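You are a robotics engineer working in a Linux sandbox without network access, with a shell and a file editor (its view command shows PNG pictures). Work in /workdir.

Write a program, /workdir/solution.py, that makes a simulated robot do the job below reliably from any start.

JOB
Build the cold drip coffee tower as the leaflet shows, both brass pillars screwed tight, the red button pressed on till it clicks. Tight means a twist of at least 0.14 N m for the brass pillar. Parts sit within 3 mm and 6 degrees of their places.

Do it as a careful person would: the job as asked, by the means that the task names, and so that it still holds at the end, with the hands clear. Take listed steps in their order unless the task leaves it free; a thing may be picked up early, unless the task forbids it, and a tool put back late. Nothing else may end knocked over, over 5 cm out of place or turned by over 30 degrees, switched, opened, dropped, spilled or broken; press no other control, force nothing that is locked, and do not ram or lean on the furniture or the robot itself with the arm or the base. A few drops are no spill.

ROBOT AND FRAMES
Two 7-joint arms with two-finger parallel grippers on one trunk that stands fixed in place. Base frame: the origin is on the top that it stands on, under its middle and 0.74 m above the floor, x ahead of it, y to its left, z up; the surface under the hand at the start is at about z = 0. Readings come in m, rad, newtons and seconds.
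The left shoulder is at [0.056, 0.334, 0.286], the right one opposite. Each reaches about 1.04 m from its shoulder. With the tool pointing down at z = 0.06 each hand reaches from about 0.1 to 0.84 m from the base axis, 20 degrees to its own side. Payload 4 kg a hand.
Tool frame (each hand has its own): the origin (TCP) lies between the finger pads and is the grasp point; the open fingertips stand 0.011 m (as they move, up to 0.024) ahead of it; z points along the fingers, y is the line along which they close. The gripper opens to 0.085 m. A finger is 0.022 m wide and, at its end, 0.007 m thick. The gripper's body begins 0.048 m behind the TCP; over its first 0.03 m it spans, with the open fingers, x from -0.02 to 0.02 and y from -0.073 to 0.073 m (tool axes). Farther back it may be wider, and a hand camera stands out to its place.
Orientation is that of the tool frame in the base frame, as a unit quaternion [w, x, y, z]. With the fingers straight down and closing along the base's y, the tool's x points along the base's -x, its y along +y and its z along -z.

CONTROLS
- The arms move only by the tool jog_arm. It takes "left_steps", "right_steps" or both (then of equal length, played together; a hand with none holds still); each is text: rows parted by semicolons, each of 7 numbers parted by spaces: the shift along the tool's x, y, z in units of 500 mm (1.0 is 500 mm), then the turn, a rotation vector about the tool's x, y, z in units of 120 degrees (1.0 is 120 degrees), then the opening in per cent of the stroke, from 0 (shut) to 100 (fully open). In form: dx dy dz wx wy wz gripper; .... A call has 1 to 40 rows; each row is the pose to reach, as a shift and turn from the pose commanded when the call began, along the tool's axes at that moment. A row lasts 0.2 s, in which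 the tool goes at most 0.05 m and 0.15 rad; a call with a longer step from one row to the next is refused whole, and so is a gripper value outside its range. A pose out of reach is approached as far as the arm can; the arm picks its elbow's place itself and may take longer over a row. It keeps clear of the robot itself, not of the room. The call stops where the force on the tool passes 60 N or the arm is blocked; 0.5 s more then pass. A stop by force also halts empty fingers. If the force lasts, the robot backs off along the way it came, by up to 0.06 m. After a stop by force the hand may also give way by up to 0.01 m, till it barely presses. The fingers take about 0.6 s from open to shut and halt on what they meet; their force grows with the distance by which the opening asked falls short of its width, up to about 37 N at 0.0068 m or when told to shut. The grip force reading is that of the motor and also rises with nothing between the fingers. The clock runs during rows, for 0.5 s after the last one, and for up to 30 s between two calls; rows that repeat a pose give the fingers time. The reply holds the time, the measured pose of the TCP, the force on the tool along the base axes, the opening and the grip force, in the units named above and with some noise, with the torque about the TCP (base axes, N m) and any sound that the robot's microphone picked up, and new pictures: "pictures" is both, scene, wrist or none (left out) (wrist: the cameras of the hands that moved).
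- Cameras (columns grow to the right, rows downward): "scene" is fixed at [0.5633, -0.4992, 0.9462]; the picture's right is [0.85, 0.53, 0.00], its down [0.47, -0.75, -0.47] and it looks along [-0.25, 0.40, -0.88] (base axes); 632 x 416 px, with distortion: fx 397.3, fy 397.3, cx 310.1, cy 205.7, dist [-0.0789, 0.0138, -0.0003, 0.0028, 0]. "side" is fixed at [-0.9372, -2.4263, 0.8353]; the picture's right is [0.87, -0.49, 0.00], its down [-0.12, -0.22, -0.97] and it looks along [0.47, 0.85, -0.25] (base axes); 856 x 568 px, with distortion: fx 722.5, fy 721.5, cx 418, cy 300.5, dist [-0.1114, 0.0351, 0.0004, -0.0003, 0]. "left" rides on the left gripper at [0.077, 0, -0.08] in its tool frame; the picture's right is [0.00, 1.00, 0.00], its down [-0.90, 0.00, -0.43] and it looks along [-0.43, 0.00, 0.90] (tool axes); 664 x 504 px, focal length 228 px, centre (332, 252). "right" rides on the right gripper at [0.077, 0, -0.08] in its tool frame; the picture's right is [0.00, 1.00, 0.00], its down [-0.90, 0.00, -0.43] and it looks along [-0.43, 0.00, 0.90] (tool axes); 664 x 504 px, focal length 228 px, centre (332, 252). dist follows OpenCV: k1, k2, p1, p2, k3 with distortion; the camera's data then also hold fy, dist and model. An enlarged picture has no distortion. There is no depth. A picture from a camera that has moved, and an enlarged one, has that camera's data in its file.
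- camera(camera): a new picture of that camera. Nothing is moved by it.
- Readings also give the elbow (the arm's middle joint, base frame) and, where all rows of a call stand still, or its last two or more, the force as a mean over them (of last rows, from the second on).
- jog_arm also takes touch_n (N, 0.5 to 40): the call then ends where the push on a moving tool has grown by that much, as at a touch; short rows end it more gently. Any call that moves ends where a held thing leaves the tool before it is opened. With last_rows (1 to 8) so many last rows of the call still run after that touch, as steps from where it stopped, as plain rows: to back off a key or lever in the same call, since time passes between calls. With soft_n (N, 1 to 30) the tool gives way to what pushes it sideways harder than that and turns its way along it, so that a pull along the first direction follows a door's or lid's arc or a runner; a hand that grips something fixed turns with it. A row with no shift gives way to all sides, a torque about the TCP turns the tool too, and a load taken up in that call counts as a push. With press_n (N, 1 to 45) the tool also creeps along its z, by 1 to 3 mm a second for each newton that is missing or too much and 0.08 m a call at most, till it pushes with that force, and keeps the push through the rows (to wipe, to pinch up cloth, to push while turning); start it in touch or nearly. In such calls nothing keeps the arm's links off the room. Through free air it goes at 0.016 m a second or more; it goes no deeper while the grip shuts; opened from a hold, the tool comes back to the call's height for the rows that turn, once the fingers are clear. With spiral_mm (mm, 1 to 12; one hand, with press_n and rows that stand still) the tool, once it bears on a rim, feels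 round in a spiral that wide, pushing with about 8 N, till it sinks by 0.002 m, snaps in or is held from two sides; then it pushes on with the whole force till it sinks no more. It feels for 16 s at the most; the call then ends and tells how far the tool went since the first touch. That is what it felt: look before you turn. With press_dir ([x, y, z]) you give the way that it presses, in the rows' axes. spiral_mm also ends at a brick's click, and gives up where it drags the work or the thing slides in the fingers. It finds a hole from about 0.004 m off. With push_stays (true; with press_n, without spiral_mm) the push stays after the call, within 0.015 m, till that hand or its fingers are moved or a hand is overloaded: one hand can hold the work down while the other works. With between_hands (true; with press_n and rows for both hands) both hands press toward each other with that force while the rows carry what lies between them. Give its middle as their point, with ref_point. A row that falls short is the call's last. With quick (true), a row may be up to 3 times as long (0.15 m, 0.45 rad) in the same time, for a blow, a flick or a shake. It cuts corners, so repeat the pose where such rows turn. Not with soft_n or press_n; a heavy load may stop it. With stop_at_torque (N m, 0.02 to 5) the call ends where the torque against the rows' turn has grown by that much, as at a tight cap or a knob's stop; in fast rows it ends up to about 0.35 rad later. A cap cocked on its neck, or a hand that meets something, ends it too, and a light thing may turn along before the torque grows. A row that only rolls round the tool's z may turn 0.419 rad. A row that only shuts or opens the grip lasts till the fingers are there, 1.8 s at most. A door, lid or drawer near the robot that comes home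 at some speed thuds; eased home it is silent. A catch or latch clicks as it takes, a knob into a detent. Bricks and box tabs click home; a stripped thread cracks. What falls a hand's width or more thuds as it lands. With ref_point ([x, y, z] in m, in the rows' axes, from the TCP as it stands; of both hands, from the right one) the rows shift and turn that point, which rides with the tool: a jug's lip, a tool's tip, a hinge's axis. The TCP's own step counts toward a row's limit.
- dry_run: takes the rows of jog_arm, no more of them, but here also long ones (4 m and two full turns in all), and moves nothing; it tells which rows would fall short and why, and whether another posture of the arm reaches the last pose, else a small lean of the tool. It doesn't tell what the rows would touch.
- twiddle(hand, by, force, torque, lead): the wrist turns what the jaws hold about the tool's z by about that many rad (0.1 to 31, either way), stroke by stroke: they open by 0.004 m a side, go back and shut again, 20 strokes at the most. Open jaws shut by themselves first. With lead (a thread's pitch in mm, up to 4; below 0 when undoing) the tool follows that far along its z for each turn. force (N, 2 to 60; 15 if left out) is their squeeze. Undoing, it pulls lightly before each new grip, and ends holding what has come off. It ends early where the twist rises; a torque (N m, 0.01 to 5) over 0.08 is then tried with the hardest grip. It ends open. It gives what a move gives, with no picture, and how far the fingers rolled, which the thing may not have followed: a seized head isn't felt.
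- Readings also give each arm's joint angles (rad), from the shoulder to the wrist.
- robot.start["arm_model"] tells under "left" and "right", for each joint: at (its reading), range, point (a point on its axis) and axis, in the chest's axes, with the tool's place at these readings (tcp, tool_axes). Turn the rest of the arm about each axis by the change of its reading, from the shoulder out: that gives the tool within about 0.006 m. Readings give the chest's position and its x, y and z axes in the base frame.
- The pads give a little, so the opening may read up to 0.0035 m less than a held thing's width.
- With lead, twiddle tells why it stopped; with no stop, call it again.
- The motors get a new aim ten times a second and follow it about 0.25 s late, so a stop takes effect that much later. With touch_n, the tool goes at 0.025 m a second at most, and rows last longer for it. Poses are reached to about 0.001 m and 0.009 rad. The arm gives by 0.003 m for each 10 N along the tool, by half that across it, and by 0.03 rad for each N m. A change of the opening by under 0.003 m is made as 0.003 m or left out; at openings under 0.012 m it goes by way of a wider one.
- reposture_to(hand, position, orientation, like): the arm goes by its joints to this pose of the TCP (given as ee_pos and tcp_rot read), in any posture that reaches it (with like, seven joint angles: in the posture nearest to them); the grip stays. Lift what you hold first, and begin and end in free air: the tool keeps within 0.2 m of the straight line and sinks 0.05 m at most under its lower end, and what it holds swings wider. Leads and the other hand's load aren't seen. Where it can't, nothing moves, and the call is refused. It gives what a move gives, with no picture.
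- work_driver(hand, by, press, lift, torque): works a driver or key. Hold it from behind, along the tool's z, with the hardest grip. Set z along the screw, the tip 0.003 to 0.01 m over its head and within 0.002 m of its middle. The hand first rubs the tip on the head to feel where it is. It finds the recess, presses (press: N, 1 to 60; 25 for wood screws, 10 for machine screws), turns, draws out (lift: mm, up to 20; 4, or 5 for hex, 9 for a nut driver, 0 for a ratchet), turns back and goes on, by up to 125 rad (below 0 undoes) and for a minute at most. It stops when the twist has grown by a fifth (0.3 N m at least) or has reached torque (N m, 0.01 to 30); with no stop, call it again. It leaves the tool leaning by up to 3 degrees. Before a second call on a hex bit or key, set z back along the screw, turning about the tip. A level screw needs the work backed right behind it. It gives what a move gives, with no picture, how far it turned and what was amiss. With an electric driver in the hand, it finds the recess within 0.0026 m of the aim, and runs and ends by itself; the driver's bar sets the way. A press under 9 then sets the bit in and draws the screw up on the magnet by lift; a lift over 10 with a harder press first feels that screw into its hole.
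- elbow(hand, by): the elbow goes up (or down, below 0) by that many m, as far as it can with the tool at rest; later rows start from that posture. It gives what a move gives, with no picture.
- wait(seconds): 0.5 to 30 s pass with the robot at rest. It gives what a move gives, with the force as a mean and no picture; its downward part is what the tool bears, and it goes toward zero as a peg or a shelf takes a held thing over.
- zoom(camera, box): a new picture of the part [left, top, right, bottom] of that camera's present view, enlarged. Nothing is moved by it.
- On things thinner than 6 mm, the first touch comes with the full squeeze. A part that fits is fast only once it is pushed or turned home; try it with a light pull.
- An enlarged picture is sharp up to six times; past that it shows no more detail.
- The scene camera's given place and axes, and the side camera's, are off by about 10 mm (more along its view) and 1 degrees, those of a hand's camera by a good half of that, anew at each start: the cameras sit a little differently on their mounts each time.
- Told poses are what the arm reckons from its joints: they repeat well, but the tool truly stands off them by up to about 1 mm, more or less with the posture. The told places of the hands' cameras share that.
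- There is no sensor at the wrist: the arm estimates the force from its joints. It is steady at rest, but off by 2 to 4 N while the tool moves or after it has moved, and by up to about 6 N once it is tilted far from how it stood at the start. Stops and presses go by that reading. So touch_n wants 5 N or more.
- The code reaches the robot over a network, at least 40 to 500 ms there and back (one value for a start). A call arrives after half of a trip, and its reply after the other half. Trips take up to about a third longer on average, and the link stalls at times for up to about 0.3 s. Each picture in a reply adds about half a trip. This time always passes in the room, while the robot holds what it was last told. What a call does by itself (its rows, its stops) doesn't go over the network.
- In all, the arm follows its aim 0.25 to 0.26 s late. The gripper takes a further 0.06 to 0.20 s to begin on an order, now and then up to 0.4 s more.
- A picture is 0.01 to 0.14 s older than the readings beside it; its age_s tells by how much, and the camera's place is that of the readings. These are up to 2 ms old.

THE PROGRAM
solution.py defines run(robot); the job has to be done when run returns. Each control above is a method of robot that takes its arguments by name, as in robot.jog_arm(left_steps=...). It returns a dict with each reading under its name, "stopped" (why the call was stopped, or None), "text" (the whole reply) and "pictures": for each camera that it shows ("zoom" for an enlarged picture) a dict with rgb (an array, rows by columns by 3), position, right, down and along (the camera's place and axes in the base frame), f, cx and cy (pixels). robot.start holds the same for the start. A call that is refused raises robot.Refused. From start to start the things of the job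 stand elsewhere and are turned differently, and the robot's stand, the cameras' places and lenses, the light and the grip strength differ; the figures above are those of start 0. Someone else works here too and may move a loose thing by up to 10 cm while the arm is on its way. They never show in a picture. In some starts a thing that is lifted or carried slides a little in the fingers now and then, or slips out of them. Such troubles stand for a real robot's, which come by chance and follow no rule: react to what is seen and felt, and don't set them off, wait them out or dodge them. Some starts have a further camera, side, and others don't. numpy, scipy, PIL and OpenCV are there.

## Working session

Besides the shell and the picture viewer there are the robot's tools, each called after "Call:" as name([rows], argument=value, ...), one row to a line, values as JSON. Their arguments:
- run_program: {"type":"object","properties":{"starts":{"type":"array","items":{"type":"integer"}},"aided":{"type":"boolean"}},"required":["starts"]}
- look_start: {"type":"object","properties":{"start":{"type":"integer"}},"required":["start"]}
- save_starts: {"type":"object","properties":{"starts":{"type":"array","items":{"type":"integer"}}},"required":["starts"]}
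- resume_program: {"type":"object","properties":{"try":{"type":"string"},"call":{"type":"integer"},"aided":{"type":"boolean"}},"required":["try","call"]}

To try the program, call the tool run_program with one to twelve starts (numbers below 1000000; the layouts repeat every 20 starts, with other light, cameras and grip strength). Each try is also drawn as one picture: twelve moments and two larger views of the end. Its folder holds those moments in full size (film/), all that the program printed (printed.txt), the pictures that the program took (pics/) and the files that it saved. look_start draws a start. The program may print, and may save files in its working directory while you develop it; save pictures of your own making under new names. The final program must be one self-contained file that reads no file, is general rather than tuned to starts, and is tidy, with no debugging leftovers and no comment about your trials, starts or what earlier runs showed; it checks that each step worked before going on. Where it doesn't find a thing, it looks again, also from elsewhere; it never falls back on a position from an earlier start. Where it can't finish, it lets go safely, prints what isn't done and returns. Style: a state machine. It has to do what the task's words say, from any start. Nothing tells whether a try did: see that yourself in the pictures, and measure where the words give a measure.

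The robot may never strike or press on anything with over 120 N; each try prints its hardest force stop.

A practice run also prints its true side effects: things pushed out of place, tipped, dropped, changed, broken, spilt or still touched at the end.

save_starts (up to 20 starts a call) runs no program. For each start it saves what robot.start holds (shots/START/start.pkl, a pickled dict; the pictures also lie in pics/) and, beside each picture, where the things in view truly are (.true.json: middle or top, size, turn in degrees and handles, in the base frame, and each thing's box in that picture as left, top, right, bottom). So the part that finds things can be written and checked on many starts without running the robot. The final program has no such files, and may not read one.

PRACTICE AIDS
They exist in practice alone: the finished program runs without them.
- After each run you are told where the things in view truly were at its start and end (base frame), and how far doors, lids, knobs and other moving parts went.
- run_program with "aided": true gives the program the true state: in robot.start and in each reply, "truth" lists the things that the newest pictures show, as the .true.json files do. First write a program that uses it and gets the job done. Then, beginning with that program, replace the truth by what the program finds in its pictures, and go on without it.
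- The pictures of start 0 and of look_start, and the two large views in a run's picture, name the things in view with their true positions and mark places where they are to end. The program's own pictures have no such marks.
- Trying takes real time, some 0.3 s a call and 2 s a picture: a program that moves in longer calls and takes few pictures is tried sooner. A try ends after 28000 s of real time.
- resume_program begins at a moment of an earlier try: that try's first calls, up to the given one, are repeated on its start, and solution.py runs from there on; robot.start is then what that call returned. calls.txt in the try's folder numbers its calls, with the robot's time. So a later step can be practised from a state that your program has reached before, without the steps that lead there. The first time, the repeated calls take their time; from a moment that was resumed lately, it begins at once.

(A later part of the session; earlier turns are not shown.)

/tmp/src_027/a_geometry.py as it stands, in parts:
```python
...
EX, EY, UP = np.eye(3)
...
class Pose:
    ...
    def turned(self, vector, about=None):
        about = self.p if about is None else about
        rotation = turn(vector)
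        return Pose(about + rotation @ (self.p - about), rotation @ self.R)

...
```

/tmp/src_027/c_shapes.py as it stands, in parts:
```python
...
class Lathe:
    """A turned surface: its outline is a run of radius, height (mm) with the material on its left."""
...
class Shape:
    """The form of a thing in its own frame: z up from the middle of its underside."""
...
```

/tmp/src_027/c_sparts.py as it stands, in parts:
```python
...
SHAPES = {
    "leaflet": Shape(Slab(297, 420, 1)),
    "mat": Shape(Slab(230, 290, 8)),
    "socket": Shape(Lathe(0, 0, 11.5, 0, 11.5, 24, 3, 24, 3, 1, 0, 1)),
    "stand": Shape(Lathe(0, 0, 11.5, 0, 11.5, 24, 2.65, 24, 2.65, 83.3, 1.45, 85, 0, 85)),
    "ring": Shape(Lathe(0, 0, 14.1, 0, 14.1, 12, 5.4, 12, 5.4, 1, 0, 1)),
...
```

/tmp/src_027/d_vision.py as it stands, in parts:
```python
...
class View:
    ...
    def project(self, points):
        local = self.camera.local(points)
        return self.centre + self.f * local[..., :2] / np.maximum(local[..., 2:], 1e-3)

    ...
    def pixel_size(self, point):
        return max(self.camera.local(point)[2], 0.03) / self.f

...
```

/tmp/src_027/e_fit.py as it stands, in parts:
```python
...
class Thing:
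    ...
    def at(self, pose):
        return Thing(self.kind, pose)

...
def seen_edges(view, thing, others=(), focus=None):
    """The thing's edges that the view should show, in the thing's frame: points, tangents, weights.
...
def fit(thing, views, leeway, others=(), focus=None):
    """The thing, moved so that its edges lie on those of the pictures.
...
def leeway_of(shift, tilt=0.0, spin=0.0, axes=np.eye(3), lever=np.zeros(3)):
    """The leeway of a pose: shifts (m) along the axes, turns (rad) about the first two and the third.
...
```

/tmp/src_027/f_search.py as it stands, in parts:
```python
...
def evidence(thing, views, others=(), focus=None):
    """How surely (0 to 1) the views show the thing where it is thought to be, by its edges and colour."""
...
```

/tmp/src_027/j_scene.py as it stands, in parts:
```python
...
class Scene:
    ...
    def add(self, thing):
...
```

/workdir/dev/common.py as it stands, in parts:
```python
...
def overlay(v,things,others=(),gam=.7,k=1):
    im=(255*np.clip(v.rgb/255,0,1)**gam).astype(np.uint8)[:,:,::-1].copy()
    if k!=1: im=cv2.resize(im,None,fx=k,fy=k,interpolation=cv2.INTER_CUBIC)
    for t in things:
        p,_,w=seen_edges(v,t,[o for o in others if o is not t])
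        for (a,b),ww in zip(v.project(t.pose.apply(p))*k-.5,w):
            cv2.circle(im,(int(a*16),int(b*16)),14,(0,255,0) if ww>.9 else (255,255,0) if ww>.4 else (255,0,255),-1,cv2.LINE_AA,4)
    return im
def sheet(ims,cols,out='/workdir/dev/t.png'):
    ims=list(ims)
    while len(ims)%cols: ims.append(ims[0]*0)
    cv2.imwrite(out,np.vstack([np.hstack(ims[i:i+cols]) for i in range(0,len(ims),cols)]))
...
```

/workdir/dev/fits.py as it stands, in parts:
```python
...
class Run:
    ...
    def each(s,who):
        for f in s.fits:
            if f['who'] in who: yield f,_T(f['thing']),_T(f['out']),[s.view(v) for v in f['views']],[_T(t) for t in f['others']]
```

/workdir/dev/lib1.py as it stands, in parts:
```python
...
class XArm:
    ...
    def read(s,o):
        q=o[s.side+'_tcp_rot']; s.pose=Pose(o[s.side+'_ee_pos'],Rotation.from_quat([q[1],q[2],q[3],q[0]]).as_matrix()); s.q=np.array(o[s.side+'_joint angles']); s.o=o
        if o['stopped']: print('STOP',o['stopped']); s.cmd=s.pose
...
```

```bash
cd /workdir; cat src/a_geometry.py src/c_shapes.py
```

```text
import copy
import enum
import functools
import itertools
from typing import NamedTuple

import cv2
import numpy as np
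from scipy.spatial import ConvexHull, cKDTree
from scipy.spatial.transform import Rotation

MM = 1e-3
EX, EY, UP = np.eye(3)
POINTING_DOWN = np.diag([-1.0, 1.0, -1.0])


# ------------------------------------------------------------------ geometry

def unit(v):
    v = np.asarray(v, float)
    return v / np.maximum(norm(v), 1e-12)[..., None]


def norm(v):
    return np.sqrt(np.einsum("...i,...i", v, v))


def turn(vector):
    """The rotation matrix (or matrices) of a rotation vector."""
    return Rotation.from_rotvec(vector).as_matrix()


def turn_vector(matrix):
    return Rotation.from_matrix(matrix).as_rotvec()


def wrap(angle, period=2 * np.pi):
    return (angle + period / 2) % period - period / 2


def angle_between(a, b):
    return float(np.arccos(np.clip(unit(a) @ unit(b), -1, 1)))


def shortest_turn(a, b):
    """The least rotation that takes direction a to direction b."""
    across = np.cross(a, b)
    if norm(across) < 1e-9:
        across = np.cross(a, EX if abs(unit(a)[0]) < 0.9 else EY)
    return turn(unit(across) * angle_between(a, b))


def heading(angle):
    return np.array([np.cos(angle), np.sin(angle), 0.0])


def ground_grid(low, high, step):
    """Points at z = 0 between two corners, as rows by columns by 3."""
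    x, y = (np.arange(a, b + step / 2, step) for a, b in zip(low, high))
    return np.stack(np.meshgrid(x, y, [0.0], indexing="ij"), axis=-1)[:, :, 0]


class Pose:
    """A rigid frame: origin p and axes R (as columns)."""

    def __init__(self, p=(0, 0, 0), R=None):
        self.p = np.array(p, float)
        self.R = np.eye(3) if R is None else np.array(R, float)

    def __mul__(self, other):
        return Pose(self.p + self.R @ other.p, self.R @ other.R)

    def inverse(self):
        return Pose(-self.R.T @ self.p, self.R.T)

    def apply(self, points):
        return np.asarray(points, float) @ self.R.T + self.p

    def local(self, points):
        return (np.asarray(points, float) - self.p) @ self.R

    def moved(self, shift):
        return Pose(self.p + shift, self.R)

    def lifted(self, height):
        return self.moved(UP * height)

    def turned(self, vector, about=None):
        about = self.p if about is None else about
        rotation = turn(vector)
        return Pose(about + rotation @ (self.p - about), rotation @ self.R)

    @property
    def axis(self):
        return self.R[:, 2]

    @property
    def yaw(self):
        return float(np.arctan2(self.R[1, 0], self.R[0, 0]))

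    @property
    def tilt(self):
        return angle_between(self.axis, UP)


def upright(p, yaw=0.0):
    return Pose(p, turn(UP * yaw))


def tool_axes(yaw, lean=0.0):
    """Fingers down, the camera looking toward yaw; lean tips the fingers that way too."""
    return turn(UP * yaw) @ turn(-EY * lean) @ POINTING_DOWN


# -------------------------------------------------------------------- shapes

FULL_OPENING = 0.0853


def finger_reach(opening):
    """How far the finger tips stand ahead of the TCP."""
    return 0.0105 + np.sqrt(0.0575 ** 2 - (0.037 - (FULL_OPENING - opening) / 2) ** 2) - 0.044


def gripper_blocks(opening):
    """Convex blocks (as corners in the tool frame) that cover the gripper as its camera sees it."""
    y, z = opening / 2 / MM, finger_reach(opening) / MM
    slabs = [(11.6, [(y - 0.3, z), (y + 7.2, z), (y + 7.2, z - 38), (y - 0.3, z - 38)]),
             (8.5, [(y + 6, z - 5), (y + 14.5, z - 7), (y + 14.5, z - 40), (y + 6, z - 40)]),
             (14.5, [(y + 0.5, z - 36), (y + 15, z - 33), (y + 34, z - 48), (y + 0.5, z - 48)]),
             (20.5, [(y + 0.5, z - 47), (y + 36, z - 47), (y + 36, z - 62), (40, -90), (5, -90)])]
    blocks = [[(x, side * b, c) for x in (-half, half) for b, c in corners]
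              for half, corners in slabs for side in (1, -1)]
    blocks.append([(x, b, c) for x, c in ((-12, -47), (12, -47), (38, -72), (-38, -72)) for b in (-32, 32)])
    return [np.array(block) * MM for block in blocks]


def hand_boxes(opening):
    """Boxes (middles and half sizes in the tool frame) that hold all of the hand.

    The first four are a finger. The last two hold its round body and the wrist.
    """
    y, z = opening / 2 / MM, finger_reach(opening) / MM
    finger = [(-11.5, 11.5, y, y + 7.2, z - 38, z), (-8.5, 8.5, y, y + 14.5, z - 40, z - 5),
              (-15, 15, y, y + 34, z - 48, z - 31), (-21, 21, y, y + 36, z - 62, z - 47)]
    mirrored = [(a, b, -d, -c, e, f) for a, b, c, d, e, f in finger]
    body = [(-21, 21, -65 - y / 4, 65 + y / 4, -100, -48), (36, 99, -15, 15, -127, -84), (35, 82, -45, 45, -175, -140),
            (-55, -29, -22, 22, -123, -81), (-42, 42, -42, 42, -150, -68), (-47, 47, -47, 47, -350, -140)]
    bounds = np.reshape(finger + mirrored + body, (-1, 3, 2)) * MM
    return bounds.mean(axis=2), np.diff(bounds, axis=2)[:, :, 0] / 2


def box_corners(middles, halves):
    return middles[:, None] + halves[:, None] * (2 * np.array(list(np.ndindex(2, 2, 2))) - 1)


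def hand_corners(pose, opening):
    return pose.apply(box_corners(*hand_boxes(opening)).reshape(-1, 3))


def finger_tips(pose, opening):
    """The height of the lowest corner of the finger tips."""
    return hand_corners(pose, opening).reshape(-1, 8, 3)[[0, 4], :, 2].min()


def swept(flat, angles):
    """Points or directions given as (radial, axial), swung round the z axis by the angles."""
    flat, angles = np.broadcast_arrays(np.asarray(flat, float), np.asarray(angles, float)[..., None])
    angles = angles[..., 0]
    return np.stack([flat[..., 0] * np.cos(angles), flat[..., 0] * np.sin(angles), flat[..., 1]], axis=-1)


def spread(length, spacing, least=1):
    """Evenly spaced shares (0 to 1) of a length."""
    count = max(least, int(round(length / spacing)))
    return (np.arange(count) + 0.5) / count


def some(rows, count):
    """At most so many of the rows, taken evenly."""
    return rows[np.linspace(0, len(rows) - 1, min(count, len(rows))).astype(int)]


class Lathe:
    """A turned surface: its outline is a run of radius, height (mm) with the material on its left."""

    def __init__(self, *outline, at=0):
        self.outline = np.reshape(outline, (-1, 2)) * MM
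        self.at = EX * at * MM
        self.starts, self.runs = self.outline[:-1], np.diff(self.outline, axis=0)
        self.normals = unit(self.runs[:, ::-1] * [1, -1])

    def creases(self):
        """Along the sharp edges: point, tangent and the normals of the two faces that meet there."""
        for corner, before, after in zip(self.starts[1:], self.normals, self.normals[1:]):
            if before @ after < 0.95:
                angles = 2 * np.pi * spread(corner[0] + 0.012, 0.001)
                yield np.stack([swept(corner, angles) + self.at, swept((1, 0), angles + np.pi / 2),
                                swept(before, angles), swept(after, angles)], axis=1)

    def limbs(self, eye):
        """The same along the lines where the round faces turn away from the eye."""
        x, y, z = eye - self.at
        for start, run, normal in zip(self.starts, self.runs, self.normals):
            if normal[0] < 0.3 or norm(run) < 0.003:
                continue
            cosine = (start[0] - normal[1] * (z - start[1]) / normal[0]) / max(np.hypot(x, y), 1e-6)
            if abs(cosine) < 0.97:
                angles = np.arctan2(y, x) + np.arccos(cosine) * np.array([[1], [-1]])
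                points = swept(start + spread(min(norm(run), 0.048), 0.003)[:, None] * run, angles) + self.at
                rows = np.broadcast_arrays(points, swept(unit(run), angles), *[swept(normal, angles)] * 2)
                yield np.stack(rows, axis=2).reshape(-1, 4, 3)

    def faces(self):
        """Points all over the surface, with their normals."""
        for start, run, normal in zip(self.starts, self.runs, self.normals):
            for share in spread(norm(run), 0.005, least=int(norm(run) > 0.002)):
                place = start + share * run
                angles = 2 * np.pi * spread(2 * np.pi * place[0], 0.005, least=6)
                yield np.stack([swept(place, angles) + self.at, swept(normal, angles)], axis=1)

    def blocks(self, points, eye):
        """Whether the surface lies between each of the points and the eye."""
        p, d = (points - self.at).T[:, :, None], (eye - points).T[:, :, None]
        (r, z), (dr, dz) = self.starts.T, self.runs.T
        u, v = r * dz + (p[2] - z) * dr, d[2] * dr
        a = (d[0] ** 2 + d[1] ** 2) * dz ** 2 - v ** 2 + 1e-30
        b = (p[0] * d[0] + p[1] * d[1]) * dz ** 2 - u * v
        gap = (u * d[0] - v * p[0]) ** 2 + (u * d[1] - v * p[1]) ** 2 - (dz * (p[0] * d[1] - p[1] * d[0])) ** 2
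        hit = np.zeros(gap.shape, bool)
        for sign in (1, -1):
            t = (sign * dz * np.sqrt(np.abs(gap)) - b) / a
            x, y, height = p + np.clip(t, 0, 1) * d
            beside = np.hypot(np.hypot(x, y) - r - dr / 2, height - z - dz / 2)
            hit |= (gap >= 0) & (t > 0) & (t < 1) & (beside <= np.hypot(dr, dz) / 2)
        return hit.any(axis=1)


class Slab:
    """A board, given in mm, with round holes (place along it, radius)."""

    def __init__(self, length, width, thickness, holes=()):
        self.half = np.array([length, width, thickness]) * MM / 2
        self.middle = UP * self.half[2]
        self.holes = np.reshape(holes, (-1, 2)) * MM
        self.spacing = self.half.max() / 13

    def creases(self):
        for along, a, b in ((EX, EY, UP), (EY, UP, EX), (UP, EX, EY)):
            shares = 2 * spread(2 * along @ self.half, self.spacing) - 1
            for first, second in ((a, b), (b, -a), (-a, -b), (-b, a)):
                points = self.middle + (first + second + shares[:, None] * along) * self.half
                yield np.stack(np.broadcast_arrays(points, along, first, second), axis=1)
        top = 2 * self.half[2] / MM
        for at, r in self.holes / MM:
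            yield from Lathe(r + 1, top, r, top, r, 0, r + 1, 0, at=at).creases()

    def limbs(self, eye):
        return ()

    def faces(self):
        for normal, a, b in ((EX, EY, UP), (EY, UP, EX), (UP, EX, EY)):
            s, t = (2 * spread(2 * axis @ self.half, 1.2 * self.spacing) - 1 for axis in (a, b))
            grid = (s[:, None, None] * a + t[:, None] * b).reshape(-1, 3)
            for side in (normal, -normal):
                points = self.middle + (grid + side) * self.half
                yield np.stack(np.broadcast_arrays(points[~self._in_hole(points).any(axis=1)], side), axis=1)

    def blocks(self, points, eye):
        d = eye - points + 1e-12
        ends = (self.middle + self.half * [[[1]], [[-1]]] - points) / d
        enter, leave = np.maximum(ends.min(axis=0).max(axis=1), 0), np.minimum(ends.max(axis=0).min(axis=1), 1)
        through = self._in_hole(points + enter[:, None] * d) & self._in_hole(points + leave[:, None] * d)
        return (enter < leave) & ~through.any(axis=1)

    def _in_hole(self, points):
        return np.hypot(points[:, :1] - self.holes[:, 0], points[:, 1:2]) < self.holes[:, 1]


class Shape:
    """The form of a thing in its own frame: z up from the middle of its underside."""

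    def __init__(self, *bodies, clear=False):
        self.bodies, self.clear = bodies, clear
        self.creases = np.concatenate([rows for body in bodies for rows in body.creases()])
        self.faces = np.concatenate([rows for body in bodies for rows in body.faces()])
        self.clouds = [np.concatenate([rows[:, 0] for rows in (*body.creases(), *body.faces())]) for body in bodies]
        self.points = np.concatenate(self.clouds)
        self.height = self.points[:, 2].max()
        self.radius = norm(self.points[:, :2]).max()
        self.middle = UP * self.height / 2
        self.size = norm(self.points - self.middle).max()
        self.round = isinstance(bodies[0], Lathe)

    def blocks(self, points, eye):
        return np.any([body.blocks(points, eye) for body in self.bodies], axis=0)

    def outside(self, points):
        """How far the points lie beside the shape's outline, seen along its axis."""
        if self.round:
            return norm(points[..., :2]) - self.radius
        return np.max(np.abs(points[..., :2]) - self.bodies[0].half[:2], axis=-1)

    def edges(self, eye):
        """The edges that the eye sees: points, tangents, outward directions and how surely each shows."""
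        rows = np.concatenate([self.creases] + [rows for body in self.bodies for rows in body.limbs(eye)])
        points, tangents, first, second = rows.transpose(1, 0, 2)
        outward = unit(first + second)
        facing = np.sum(rows[:, 2:] * unit(eye - points)[:, None], axis=2)
        bend = np.sum(first * second, axis=1)
        weights = np.where(facing.min(axis=1) < 1e-3, 1.0, np.where(bend < 0.3, 0.5, 0.25))
        hidden = self.blocks(points + 0.15 * MM * outward, eye)
        shine_through = self.clear and abs(unit(eye - self.middle)[2]) > 0.55
        weights = np.where(hidden, 0.25 * (shine_through & (bend < 0.3)), weights)
        return [a[weights > 0] for a in (points, tangents, outward, weights)]

    def skin(self, eye):
        """Points on the faces that the eye sees."""
        points, normals = self.faces.transpose(1, 0, 2)
        points = some((points + 0.15 * MM * normals)[np.sum(normals * unit(eye - points), axis=1) > 0.3], 60)
        return points[~self.blocks(points, eye)]

    def fallen_tilts(self):
        """The tilts from upright in which the shape can lie on a flat top."""
        if not self.round:
            return []
        outline = self.bodies[0].outline
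        corners = np.vstack([outline, outline * [-1, 1]]) - [0, self.faces[:, 0, 2].mean()]
        corners = corners[ConvexHull(corners).vertices]
        tilts = []
        for a, b in zip(corners, np.roll(corners, -1, axis=0)):
            along = unit(b - a)
            if along[1] > -1e-6 and along[0] < 0.999 and norm(b - a) > 0.007 and a @ along < 0.002 > -b @ along:
                tilts.append(abs(np.arctan2(along[1], along[0])))
        return tilts
```

```bash
cd /workdir; cat > /tmp/b2.py <<'E'
exec(open('/workdir/dev/fits.py').read())
import collections
res=collections.defaultdict(list)
for r in [f'027_start{i}' for i in range(91,101)]:
    R=Run(r); done=set()
    for f,t,o,views,others in R.each(('refind',)):
        if not t.shape.round or t.kind in('stand','rod'): continue
        if (t.kind,tuple(np.round(t.pose.p,2))) in done: continue
        done.add((t.kind,tuple(np.round(t.pose.p,2))))
        e0=evidence(o,views,others)
        fl=o.at(o.pose.turned(o.pose.R[:,0]*np.pi,o.middle))
        s=fit(fl,views,leeway_of([.002,.002,.0007],.02*(o.pose.tilt>.01)),others); e1=evidence(s,views,others)
        res[t.kind].append(f'{e0:.2f}/{e1:.2f}')
for k,v in res.items(): print(k,' '.join(v))
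E
OMP_NUM_THREADS=1 python3 /tmp/b2.py
```

```text
coaster 0.84/0.83 0.83/0.82 0.85/0.82 0.80/0.79 0.79/0.81 0.83/0.81 0.84/0.84 0.81/0.81 0.85/0.84 0.84/0.82
carafe 0.60/0.24 0.44/0.18 0.54/0.25 0.51/0.23 0.52/0.21 0.65/0.27 0.51/0.24 0.52/0.23 0.53/0.20 0.53/0.26
collar 0.88/0.43 0.83/0.36 0.90/0.49 0.89/0.34 0.88/0.43 0.88/0.42 0.86/0.42 0.85/0.39 0.85/0.43 0.91/0.35
pillar 0.61/0.31 0.77/0.39 0.73/0.36 0.74/0.42 0.66/0.39 0.68/0.31 0.64/0.32 0.72/0.32 0.75/0.40 0.68/0.32 0.73/0.40 0.74/0.36 0.79/0.41 0.75/0.44 0.64/0.38 0.68/0.40 0.70/0.42 0.73/0.42 0.65/0.36 0.65/0.37
chamber 0.71/0.34 0.60/0.24 0.73/0.31 0.60/0.27 0.65/0.29 0.66/0.39 0.68/0.30 0.63/0.24 0.69/0.39 0.67/0.31
filter 0.65/0.05 0.71/0.01 0.59/0.08 0.58/0.02 0.56/0.00 0.69/0.11 0.55/0.06 0.55/0.01 0.57/0.03 0.59/-0.02
spreader 0.89/0.37 0.86/0.33 0.86/0.35 0.90/0.37 0.87/0.37 0.88/0.35 0.90/0.39 0.89/0.34 0.89/0.41 0.86/0.36 0.89/0.37
finial 0.87/0.57 0.86/0.51 0.80/0.48 0.82/0.48 0.86/0.53 0.89/0.61 0.82/0.48 0.82/0.52 0.78/0.45 0.40/0.28 0.72/0.43 0.83/0.56 0.82/0.51 0.87/0.57 0.80/0.51 0.85/0.57 0.79/0.48 0.82/0.58 0.81/0.49 0.85/0.54 0.89/0.57
seat 0.76/0.19 0.70/0.17 0.77/0.22 0.78/0.17 0.71/0.22 0.75/0.23 0.64/0.20 0.76/0.18 0.81/0.33 0.78/0.22
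tank 0.79/0.56 0.70/0.46 0.79/0.59 -0.00/-0.00 0.74/0.48 0.79/0.57 0.72/0.47 0.72/0.51 0.72/0.50 0.70/0.46 0.68/0.50 0.72/0.47
lid 0.72/0.30 0.69/0.31 0.81/0.37 0.72/0.37 0.73/0.34 0.61/0.29 0.43/0.16 0.47/0.24 0.49/0.29 0.78/0.37
button 0.68/0.70 0.71/0.64 0.66/0.63 0.72/0.64 0.80/0.62 0.75/0.61 0.81/0.63 0.82/0.64 0.66/0.59 0.78/0.58 0.72/0.53 0.74/0.61
```

```bash
cd /workdir; cat > /tmp/b3.py <<'E'
exec(open('/workdir/dev/fits.py').read())
ims=[]
for r,flip in (('027_start91',1),('027_start95',0),('027_start98',0)):
    R=Run(r)
    for f,t,o,views,others in R.each(('refind','measure_part')):
        if t.kind!='button' or f['n']>500 and flip: continue
        if flip: o=o.at(o.pose.turned(o.pose.R[:,0]*np.pi,o.middle))
        o=fit(o,views,leeway_of([.002,.002,.0007]),others); v=views[0]; c=v.project(o.middle); h=.013/v.pixel_size(o.middle)
        k=4; im=overlay(v,[o],k=k); a=((c-h)*k).astype(int); n=int(2*h*k)
        ims.append(cv2.resize(im[a[1]:a[1]+n,a[0]:a[0]+n],(600,600),interpolation=cv2.INTER_AREA))
sheet([ims[i] for i in (0,2,4,1,3,5)],3)
E
OMP_NUM_THREADS=1 python3 /tmp/b3.py; sed -n 1,40p dev/dims.py
```

```text
exec(open('dev/common.py').read())
def allrows(sh,eye): return np.concatenate([sh.creases]+[r for b in sh.bodies for r in b.limbs(eye)])
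def refine(build,par,groups,widths=(2,1.5,1,.7,.5,.4,.3,.3,.25,.25),sig=None,verbose=True):
    """groups: list of [pose, views, leeway, others]; par: dict name->value (all free); returns par"""
    names=list(par); x=np.array([par[n] for n in names],float); x0=x.copy(); sg=np.array([(sig or {}).get(n,1.) for n in names])
    P0=[g[0] for g in groups]; mv=[np.zeros(g[2].shape[1]) for g in groups]
    for w in widths:
        mk=lambda x: build(**dict(zip(names,x)))
        sh=mk(x); shs=[mk(x+1e-4*e) for e in np.eye(len(x))]; SHAPES['_']=sh
        n=len(x)+sum(len(m) for m in mv); rowsJ=[];rowsF=[];rowsW=[];rowsS=[]; o=len(x)
        for g,m in zip(groups,mv):
            pose=g[0]
            for v in g[1]:
                eye=pose.local(v.camera.p); R=allrows(sh,eye)
                p,t,wt=seen_edges(v,Thing('_',pose),g[3] if len(g)>3 else ())
                if len(p)<4: continue
                from scipy.spatial import cKDTree
                idx=cKDTree(R[:,0]).query(p)[1]
                D=[]
                for s in shs:
                    Q=allrows(s,eye); D.append((Q[idx,0]-p)/1e-4 if len(Q)==len(R) else p*0)
                pw=pose.apply(p); uv,nm=image_normals(v,pw,t@pose.R.T); px=v.pixel_size(pw.mean(0)); span=max(w*MM/px,1.3)
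                f,pl=find_edges(v,uv,nm,span); J6=edge_jacobian(v,pw,nm,pose.p)
                J=np.zeros((len(p),n)); J[:,o:o+len(m)]=J6@g[2]
                for k,d in enumerate(D): J[:,k]=np.sum(J6[:,:3]*(d@pose.R.T),1)
                rowsJ.append(J);rowsF.append(f);rowsW.append(wt*pl/np.hypot(.4*span,.1*MM/px)**2);rowsS.append(np.full(len(f),span))
            o+=len(m)
        J,F,W,S=map(np.concatenate,(rowsJ,rowsF,rowsW,rowsS)); pr=np.r_[1/sg**2,np.ones(n-len(x))]; cur=np.concatenate([x-x0]+mv); st=np.zeros(n)
        for _ in range(4):
            T=W/(1+((F-J@st)/(.4*S))**2); A=J.T@(J*T[:,None])+np.diag(pr); st=np.linalg.solve(A,J.T@(T*F)-pr*cur)
        x=x+st[:len(x)]; o=len(x)
        for i,g in enumerate(groups):
            mv[i]=mv[i]+st[o:o+len(mv[i])]; o+=len(mv[i]); c=g[2]@mv[i]; g[0]=P0[i].turned(c[3:]).moved(c[:3])
    sd=np.sqrt(np.diag(np.linalg.inv(A)))[:len(x)]
    if verbose: print('  '.join(f'{n}={v:.2f}({s:.2f})' for n,v,s in zip(names,x,sd)))
    SHAPES['_']=mk(x); return dict(zip(names,x))
```

View /workdir/dev/t.png

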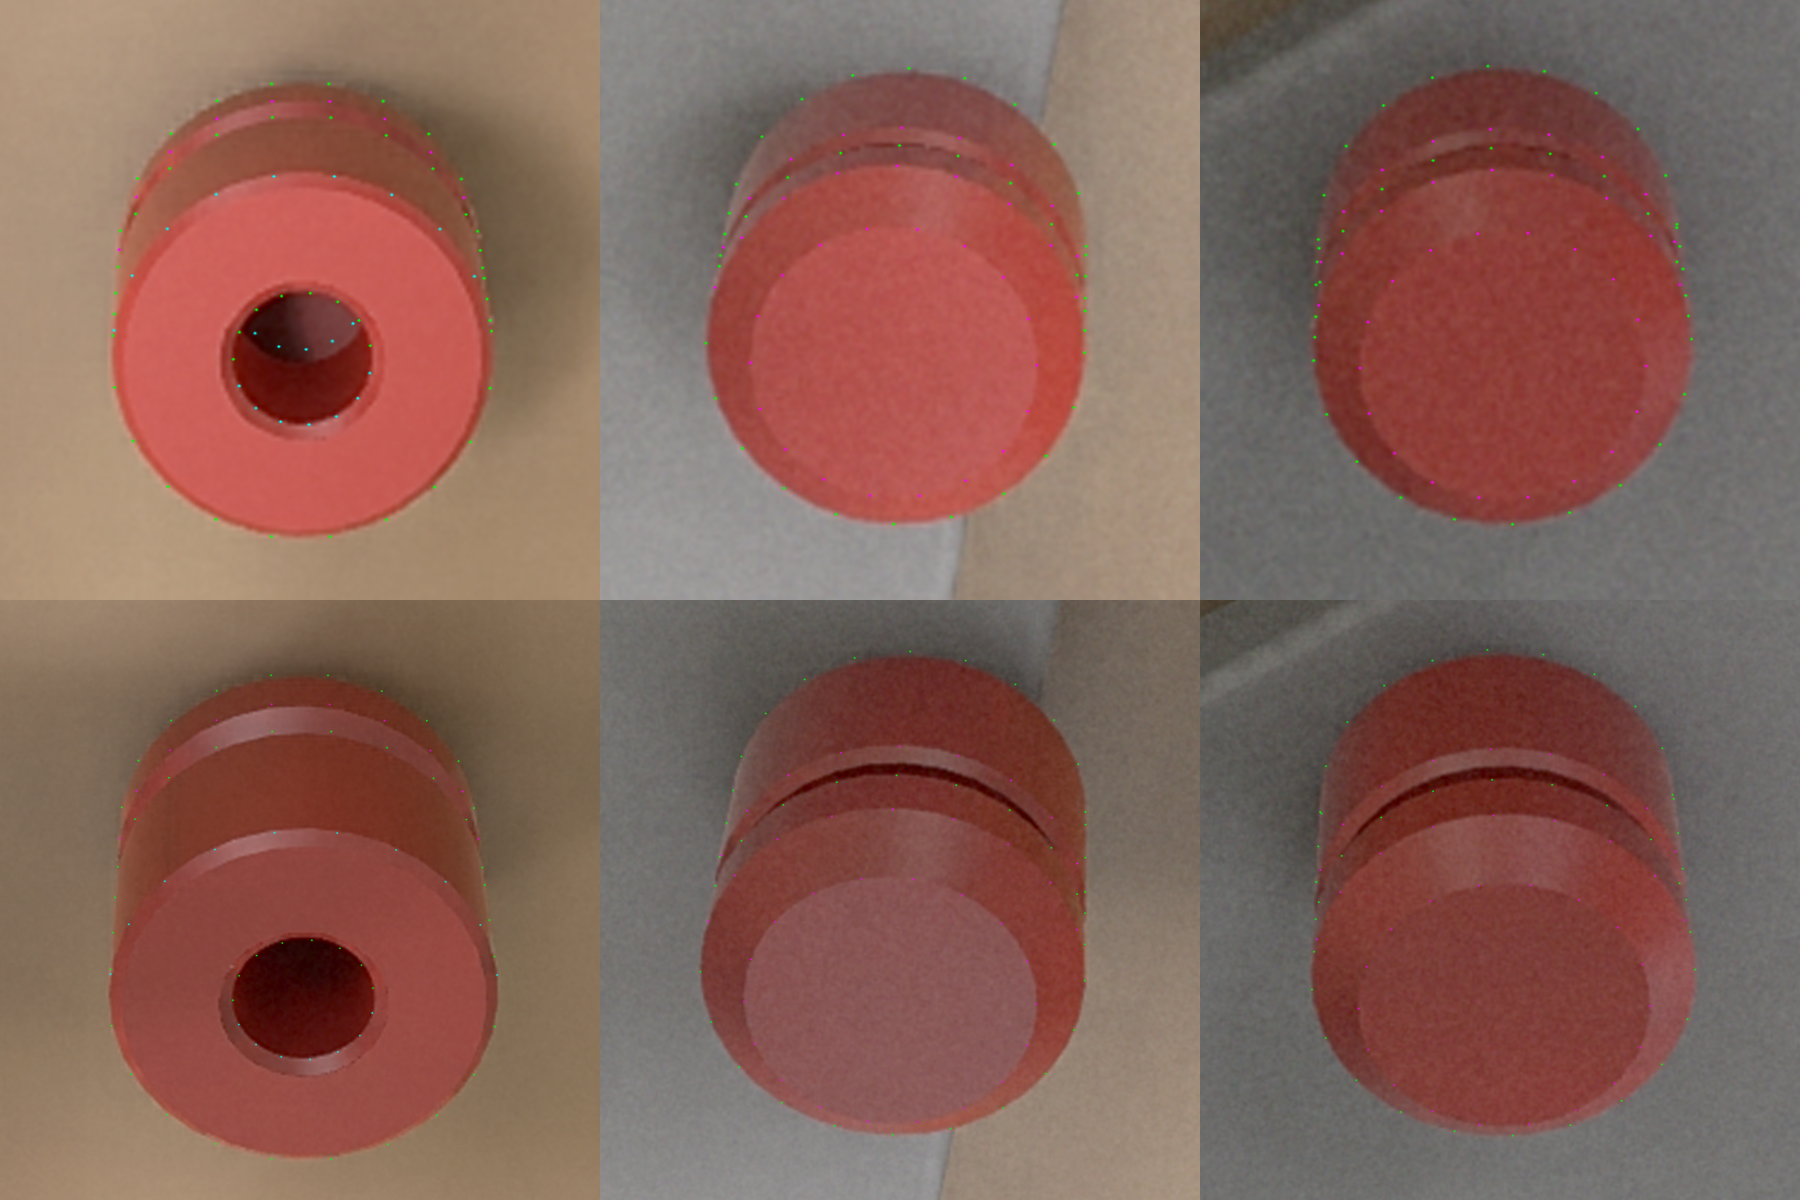

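```bash
cd /workdir; cat > /tmp/b4.py <<'E'
exec(open('/workdir/dev/fits.py').read())
import collections
SHAPES['button']=Shape(Lathe(0, 8.6, 2.9, 8.6, 2.9, 0.6, 3.5, 0, 8, 0, 8, 8.7, 7, 10, 8, 11.2, 8, 14, 6, 16, 0, 16))
def tot(t,views,others): return sum(seen_edges(v,t,others)[2].sum() for v in views)
res=collections.defaultdict(list)
for r in [f'027_start{i}' for i in range(91,101)]+[x.split('/')[-2] for x in sorted(glob.glob('/workdir/runs/02[23]_*/fits.pkl'))]:
    R=Run(r); done=set()
    R.fits=[f for f in R.fits if f['thing'][0] in('button','coaster')]
    for f,t,o,views,others in R.each(('refind',)):
        if (t.kind,tuple(np.round(t.pose.p,2))) in done: continue
        done.add((t.kind,tuple(np.round(t.pose.p,2))))
        e0=evidence(o,views,others)
        fl=o.at(o.pose.turned(o.pose.R[:,0]*np.pi,o.middle))
        s=fit(fl,views,leeway_of([.002,.002,.0007],.02*(o.pose.tilt>.01)),others); e1=evidence(s,views,others)
        w0,w1=tot(o,views,others),tot(s,views,others)
        fo=evidence(s,views,others,(np.zeros(3),.005)) if t.kind=='button' else evidence(o,views,others,(UP*.008,.027))
        print(r,t.kind,f'{e0:.2f}/{e1:.2f} w {w0:.0f}/{w1:.0f} sum {(e0-.35)*w0:.1f}/{(e1-.35)*w1:.1f} focus {fo:.2f}')
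E
OMP_NUM_THREADS=1 python3 /tmp/b4.py | sort -k2,2 -s
```

```text
027_start91 button 0.68/0.71 w 47/61 sum 15.6/22.1 focus 0.75
027_start91 button 0.71/0.67 w 46/59 sum 16.4/19.1 focus 0.71
027_start91 button 0.66/0.65 w 46/59 sum 14.1/17.9 focus 0.71
027_start92 button 0.72/0.62 w 47/61 sum 17.3/16.2 focus 0.09
027_start93 button 0.80/0.60 w 48/61 sum 21.5/15.0 focus -0.02
027_start94 button 0.75/0.60 w 39/63 sum 15.6/15.8 focus -0.00
027_start95 button 0.81/0.58 w 47/61 sum 21.5/13.7 focus -0.04
027_start96 button 0.82/0.61 w 46/59 sum 21.3/15.4 focus 0.00
027_start97 button 0.66/0.56 w 50/64 sum 15.7/13.2 focus -0.04
027_start98 button 0.78/0.56 w 50/64 sum 21.3/13.2 focus 0.01
027_start99 button 0.72/0.51 w 50/64 sum 18.5/10.5 focus 0.04
027_start100 button 0.74/0.58 w 46/59 sum 17.8/13.7 focus 0.03
023_start69 button 0.78/0.50 w 48/61 sum 20.5/9.4 focus -0.01
023_start70 button 0.68/0.55 w 46/60 sum 15.0/12.2 focus 0.01
023_start72 button 0.76/0.61 w 48/62 sum 19.5/16.2 focus -0.02
023_start74 button 0.75/0.56 w 49/63 sum 19.5/13.4 focus -0.04
023_start76 button 0.74/0.60 w 39/63 sum 15.4/16.0 focus 0.02
023_start78 button 0.80/0.60 w 50/64 sum 22.7/15.9 focus 0.03
023_start79 button 0.82/0.59 w 48/61 sum 22.4/14.5 focus -0.01
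027_start91 coaster 0.84/0.83 w 98/63 sum 48.6/30.1 focus 0.81
027_start92 coaster 0.83/0.82 w 96/63 sum 46.7/29.7 focus 0.79
027_start93 coaster 0.85/0.82 w 98/62 sum 48.8/29.1 focus 0.81
027_start94 coaster 0.80/0.79 w 96/62 sum 43.1/27.1 focus 0.76
027_start95 coaster 0.79/0.81 w 97/61 sum 42.8/28.2 focus 0.73
027_start96 coaster 0.83/0.81 w 100/62 sum 48.2/28.6 focus 0.80
027_start97 coaster 0.84/0.84 w 93/62 sum 45.3/30.2 focus 0.80
027_start98 coaster 0.81/0.81 w 98/61 sum 45.3/27.9 focus 0.76
027_start99 coaster 0.85/0.84 w 92/60 sum 45.6/29.7 focus 0.81
027_start100 coaster 0.84/0.82 w 98/62 sum 48.7/29.0 focus 0.82
023_start68 coaster 0.83/0.84 w 93/61 sum 44.7/29.9 focus 0.78
023_start69 coaster 0.82/0.81 w 98/61 sum 46.0/28.1 focus 0.78
023_start70 coaster 0.76/0.80 w 100/63 sum 41.6/28.5 focus 0.68
023_start71 coaster 0.84/0.83 w 97/62 sum 47.6/29.5 focus 0.81
023_start72 coaster 0.81/0.79 w 97/61 sum 44.9/27.1 focus 0.78
023_start74 coaster 0.81/0.80 w 98/63 sum 45.2/28.0 focus 0.77
023_start76 coaster 0.84/0.83 w 98/63 sum 48.2/30.3 focus 0.80
023_start78 coaster 0.84/0.83 w 96/62 sum 46.8/29.8 focus 0.80
023_start79 coaster 0.85/0.84 w 92/60 sum 46.3/29.5 focus 0.81
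023_start80 coaster 0.84/0.83 w 100/63 sum 49.2/29.9 focus 0.81
```

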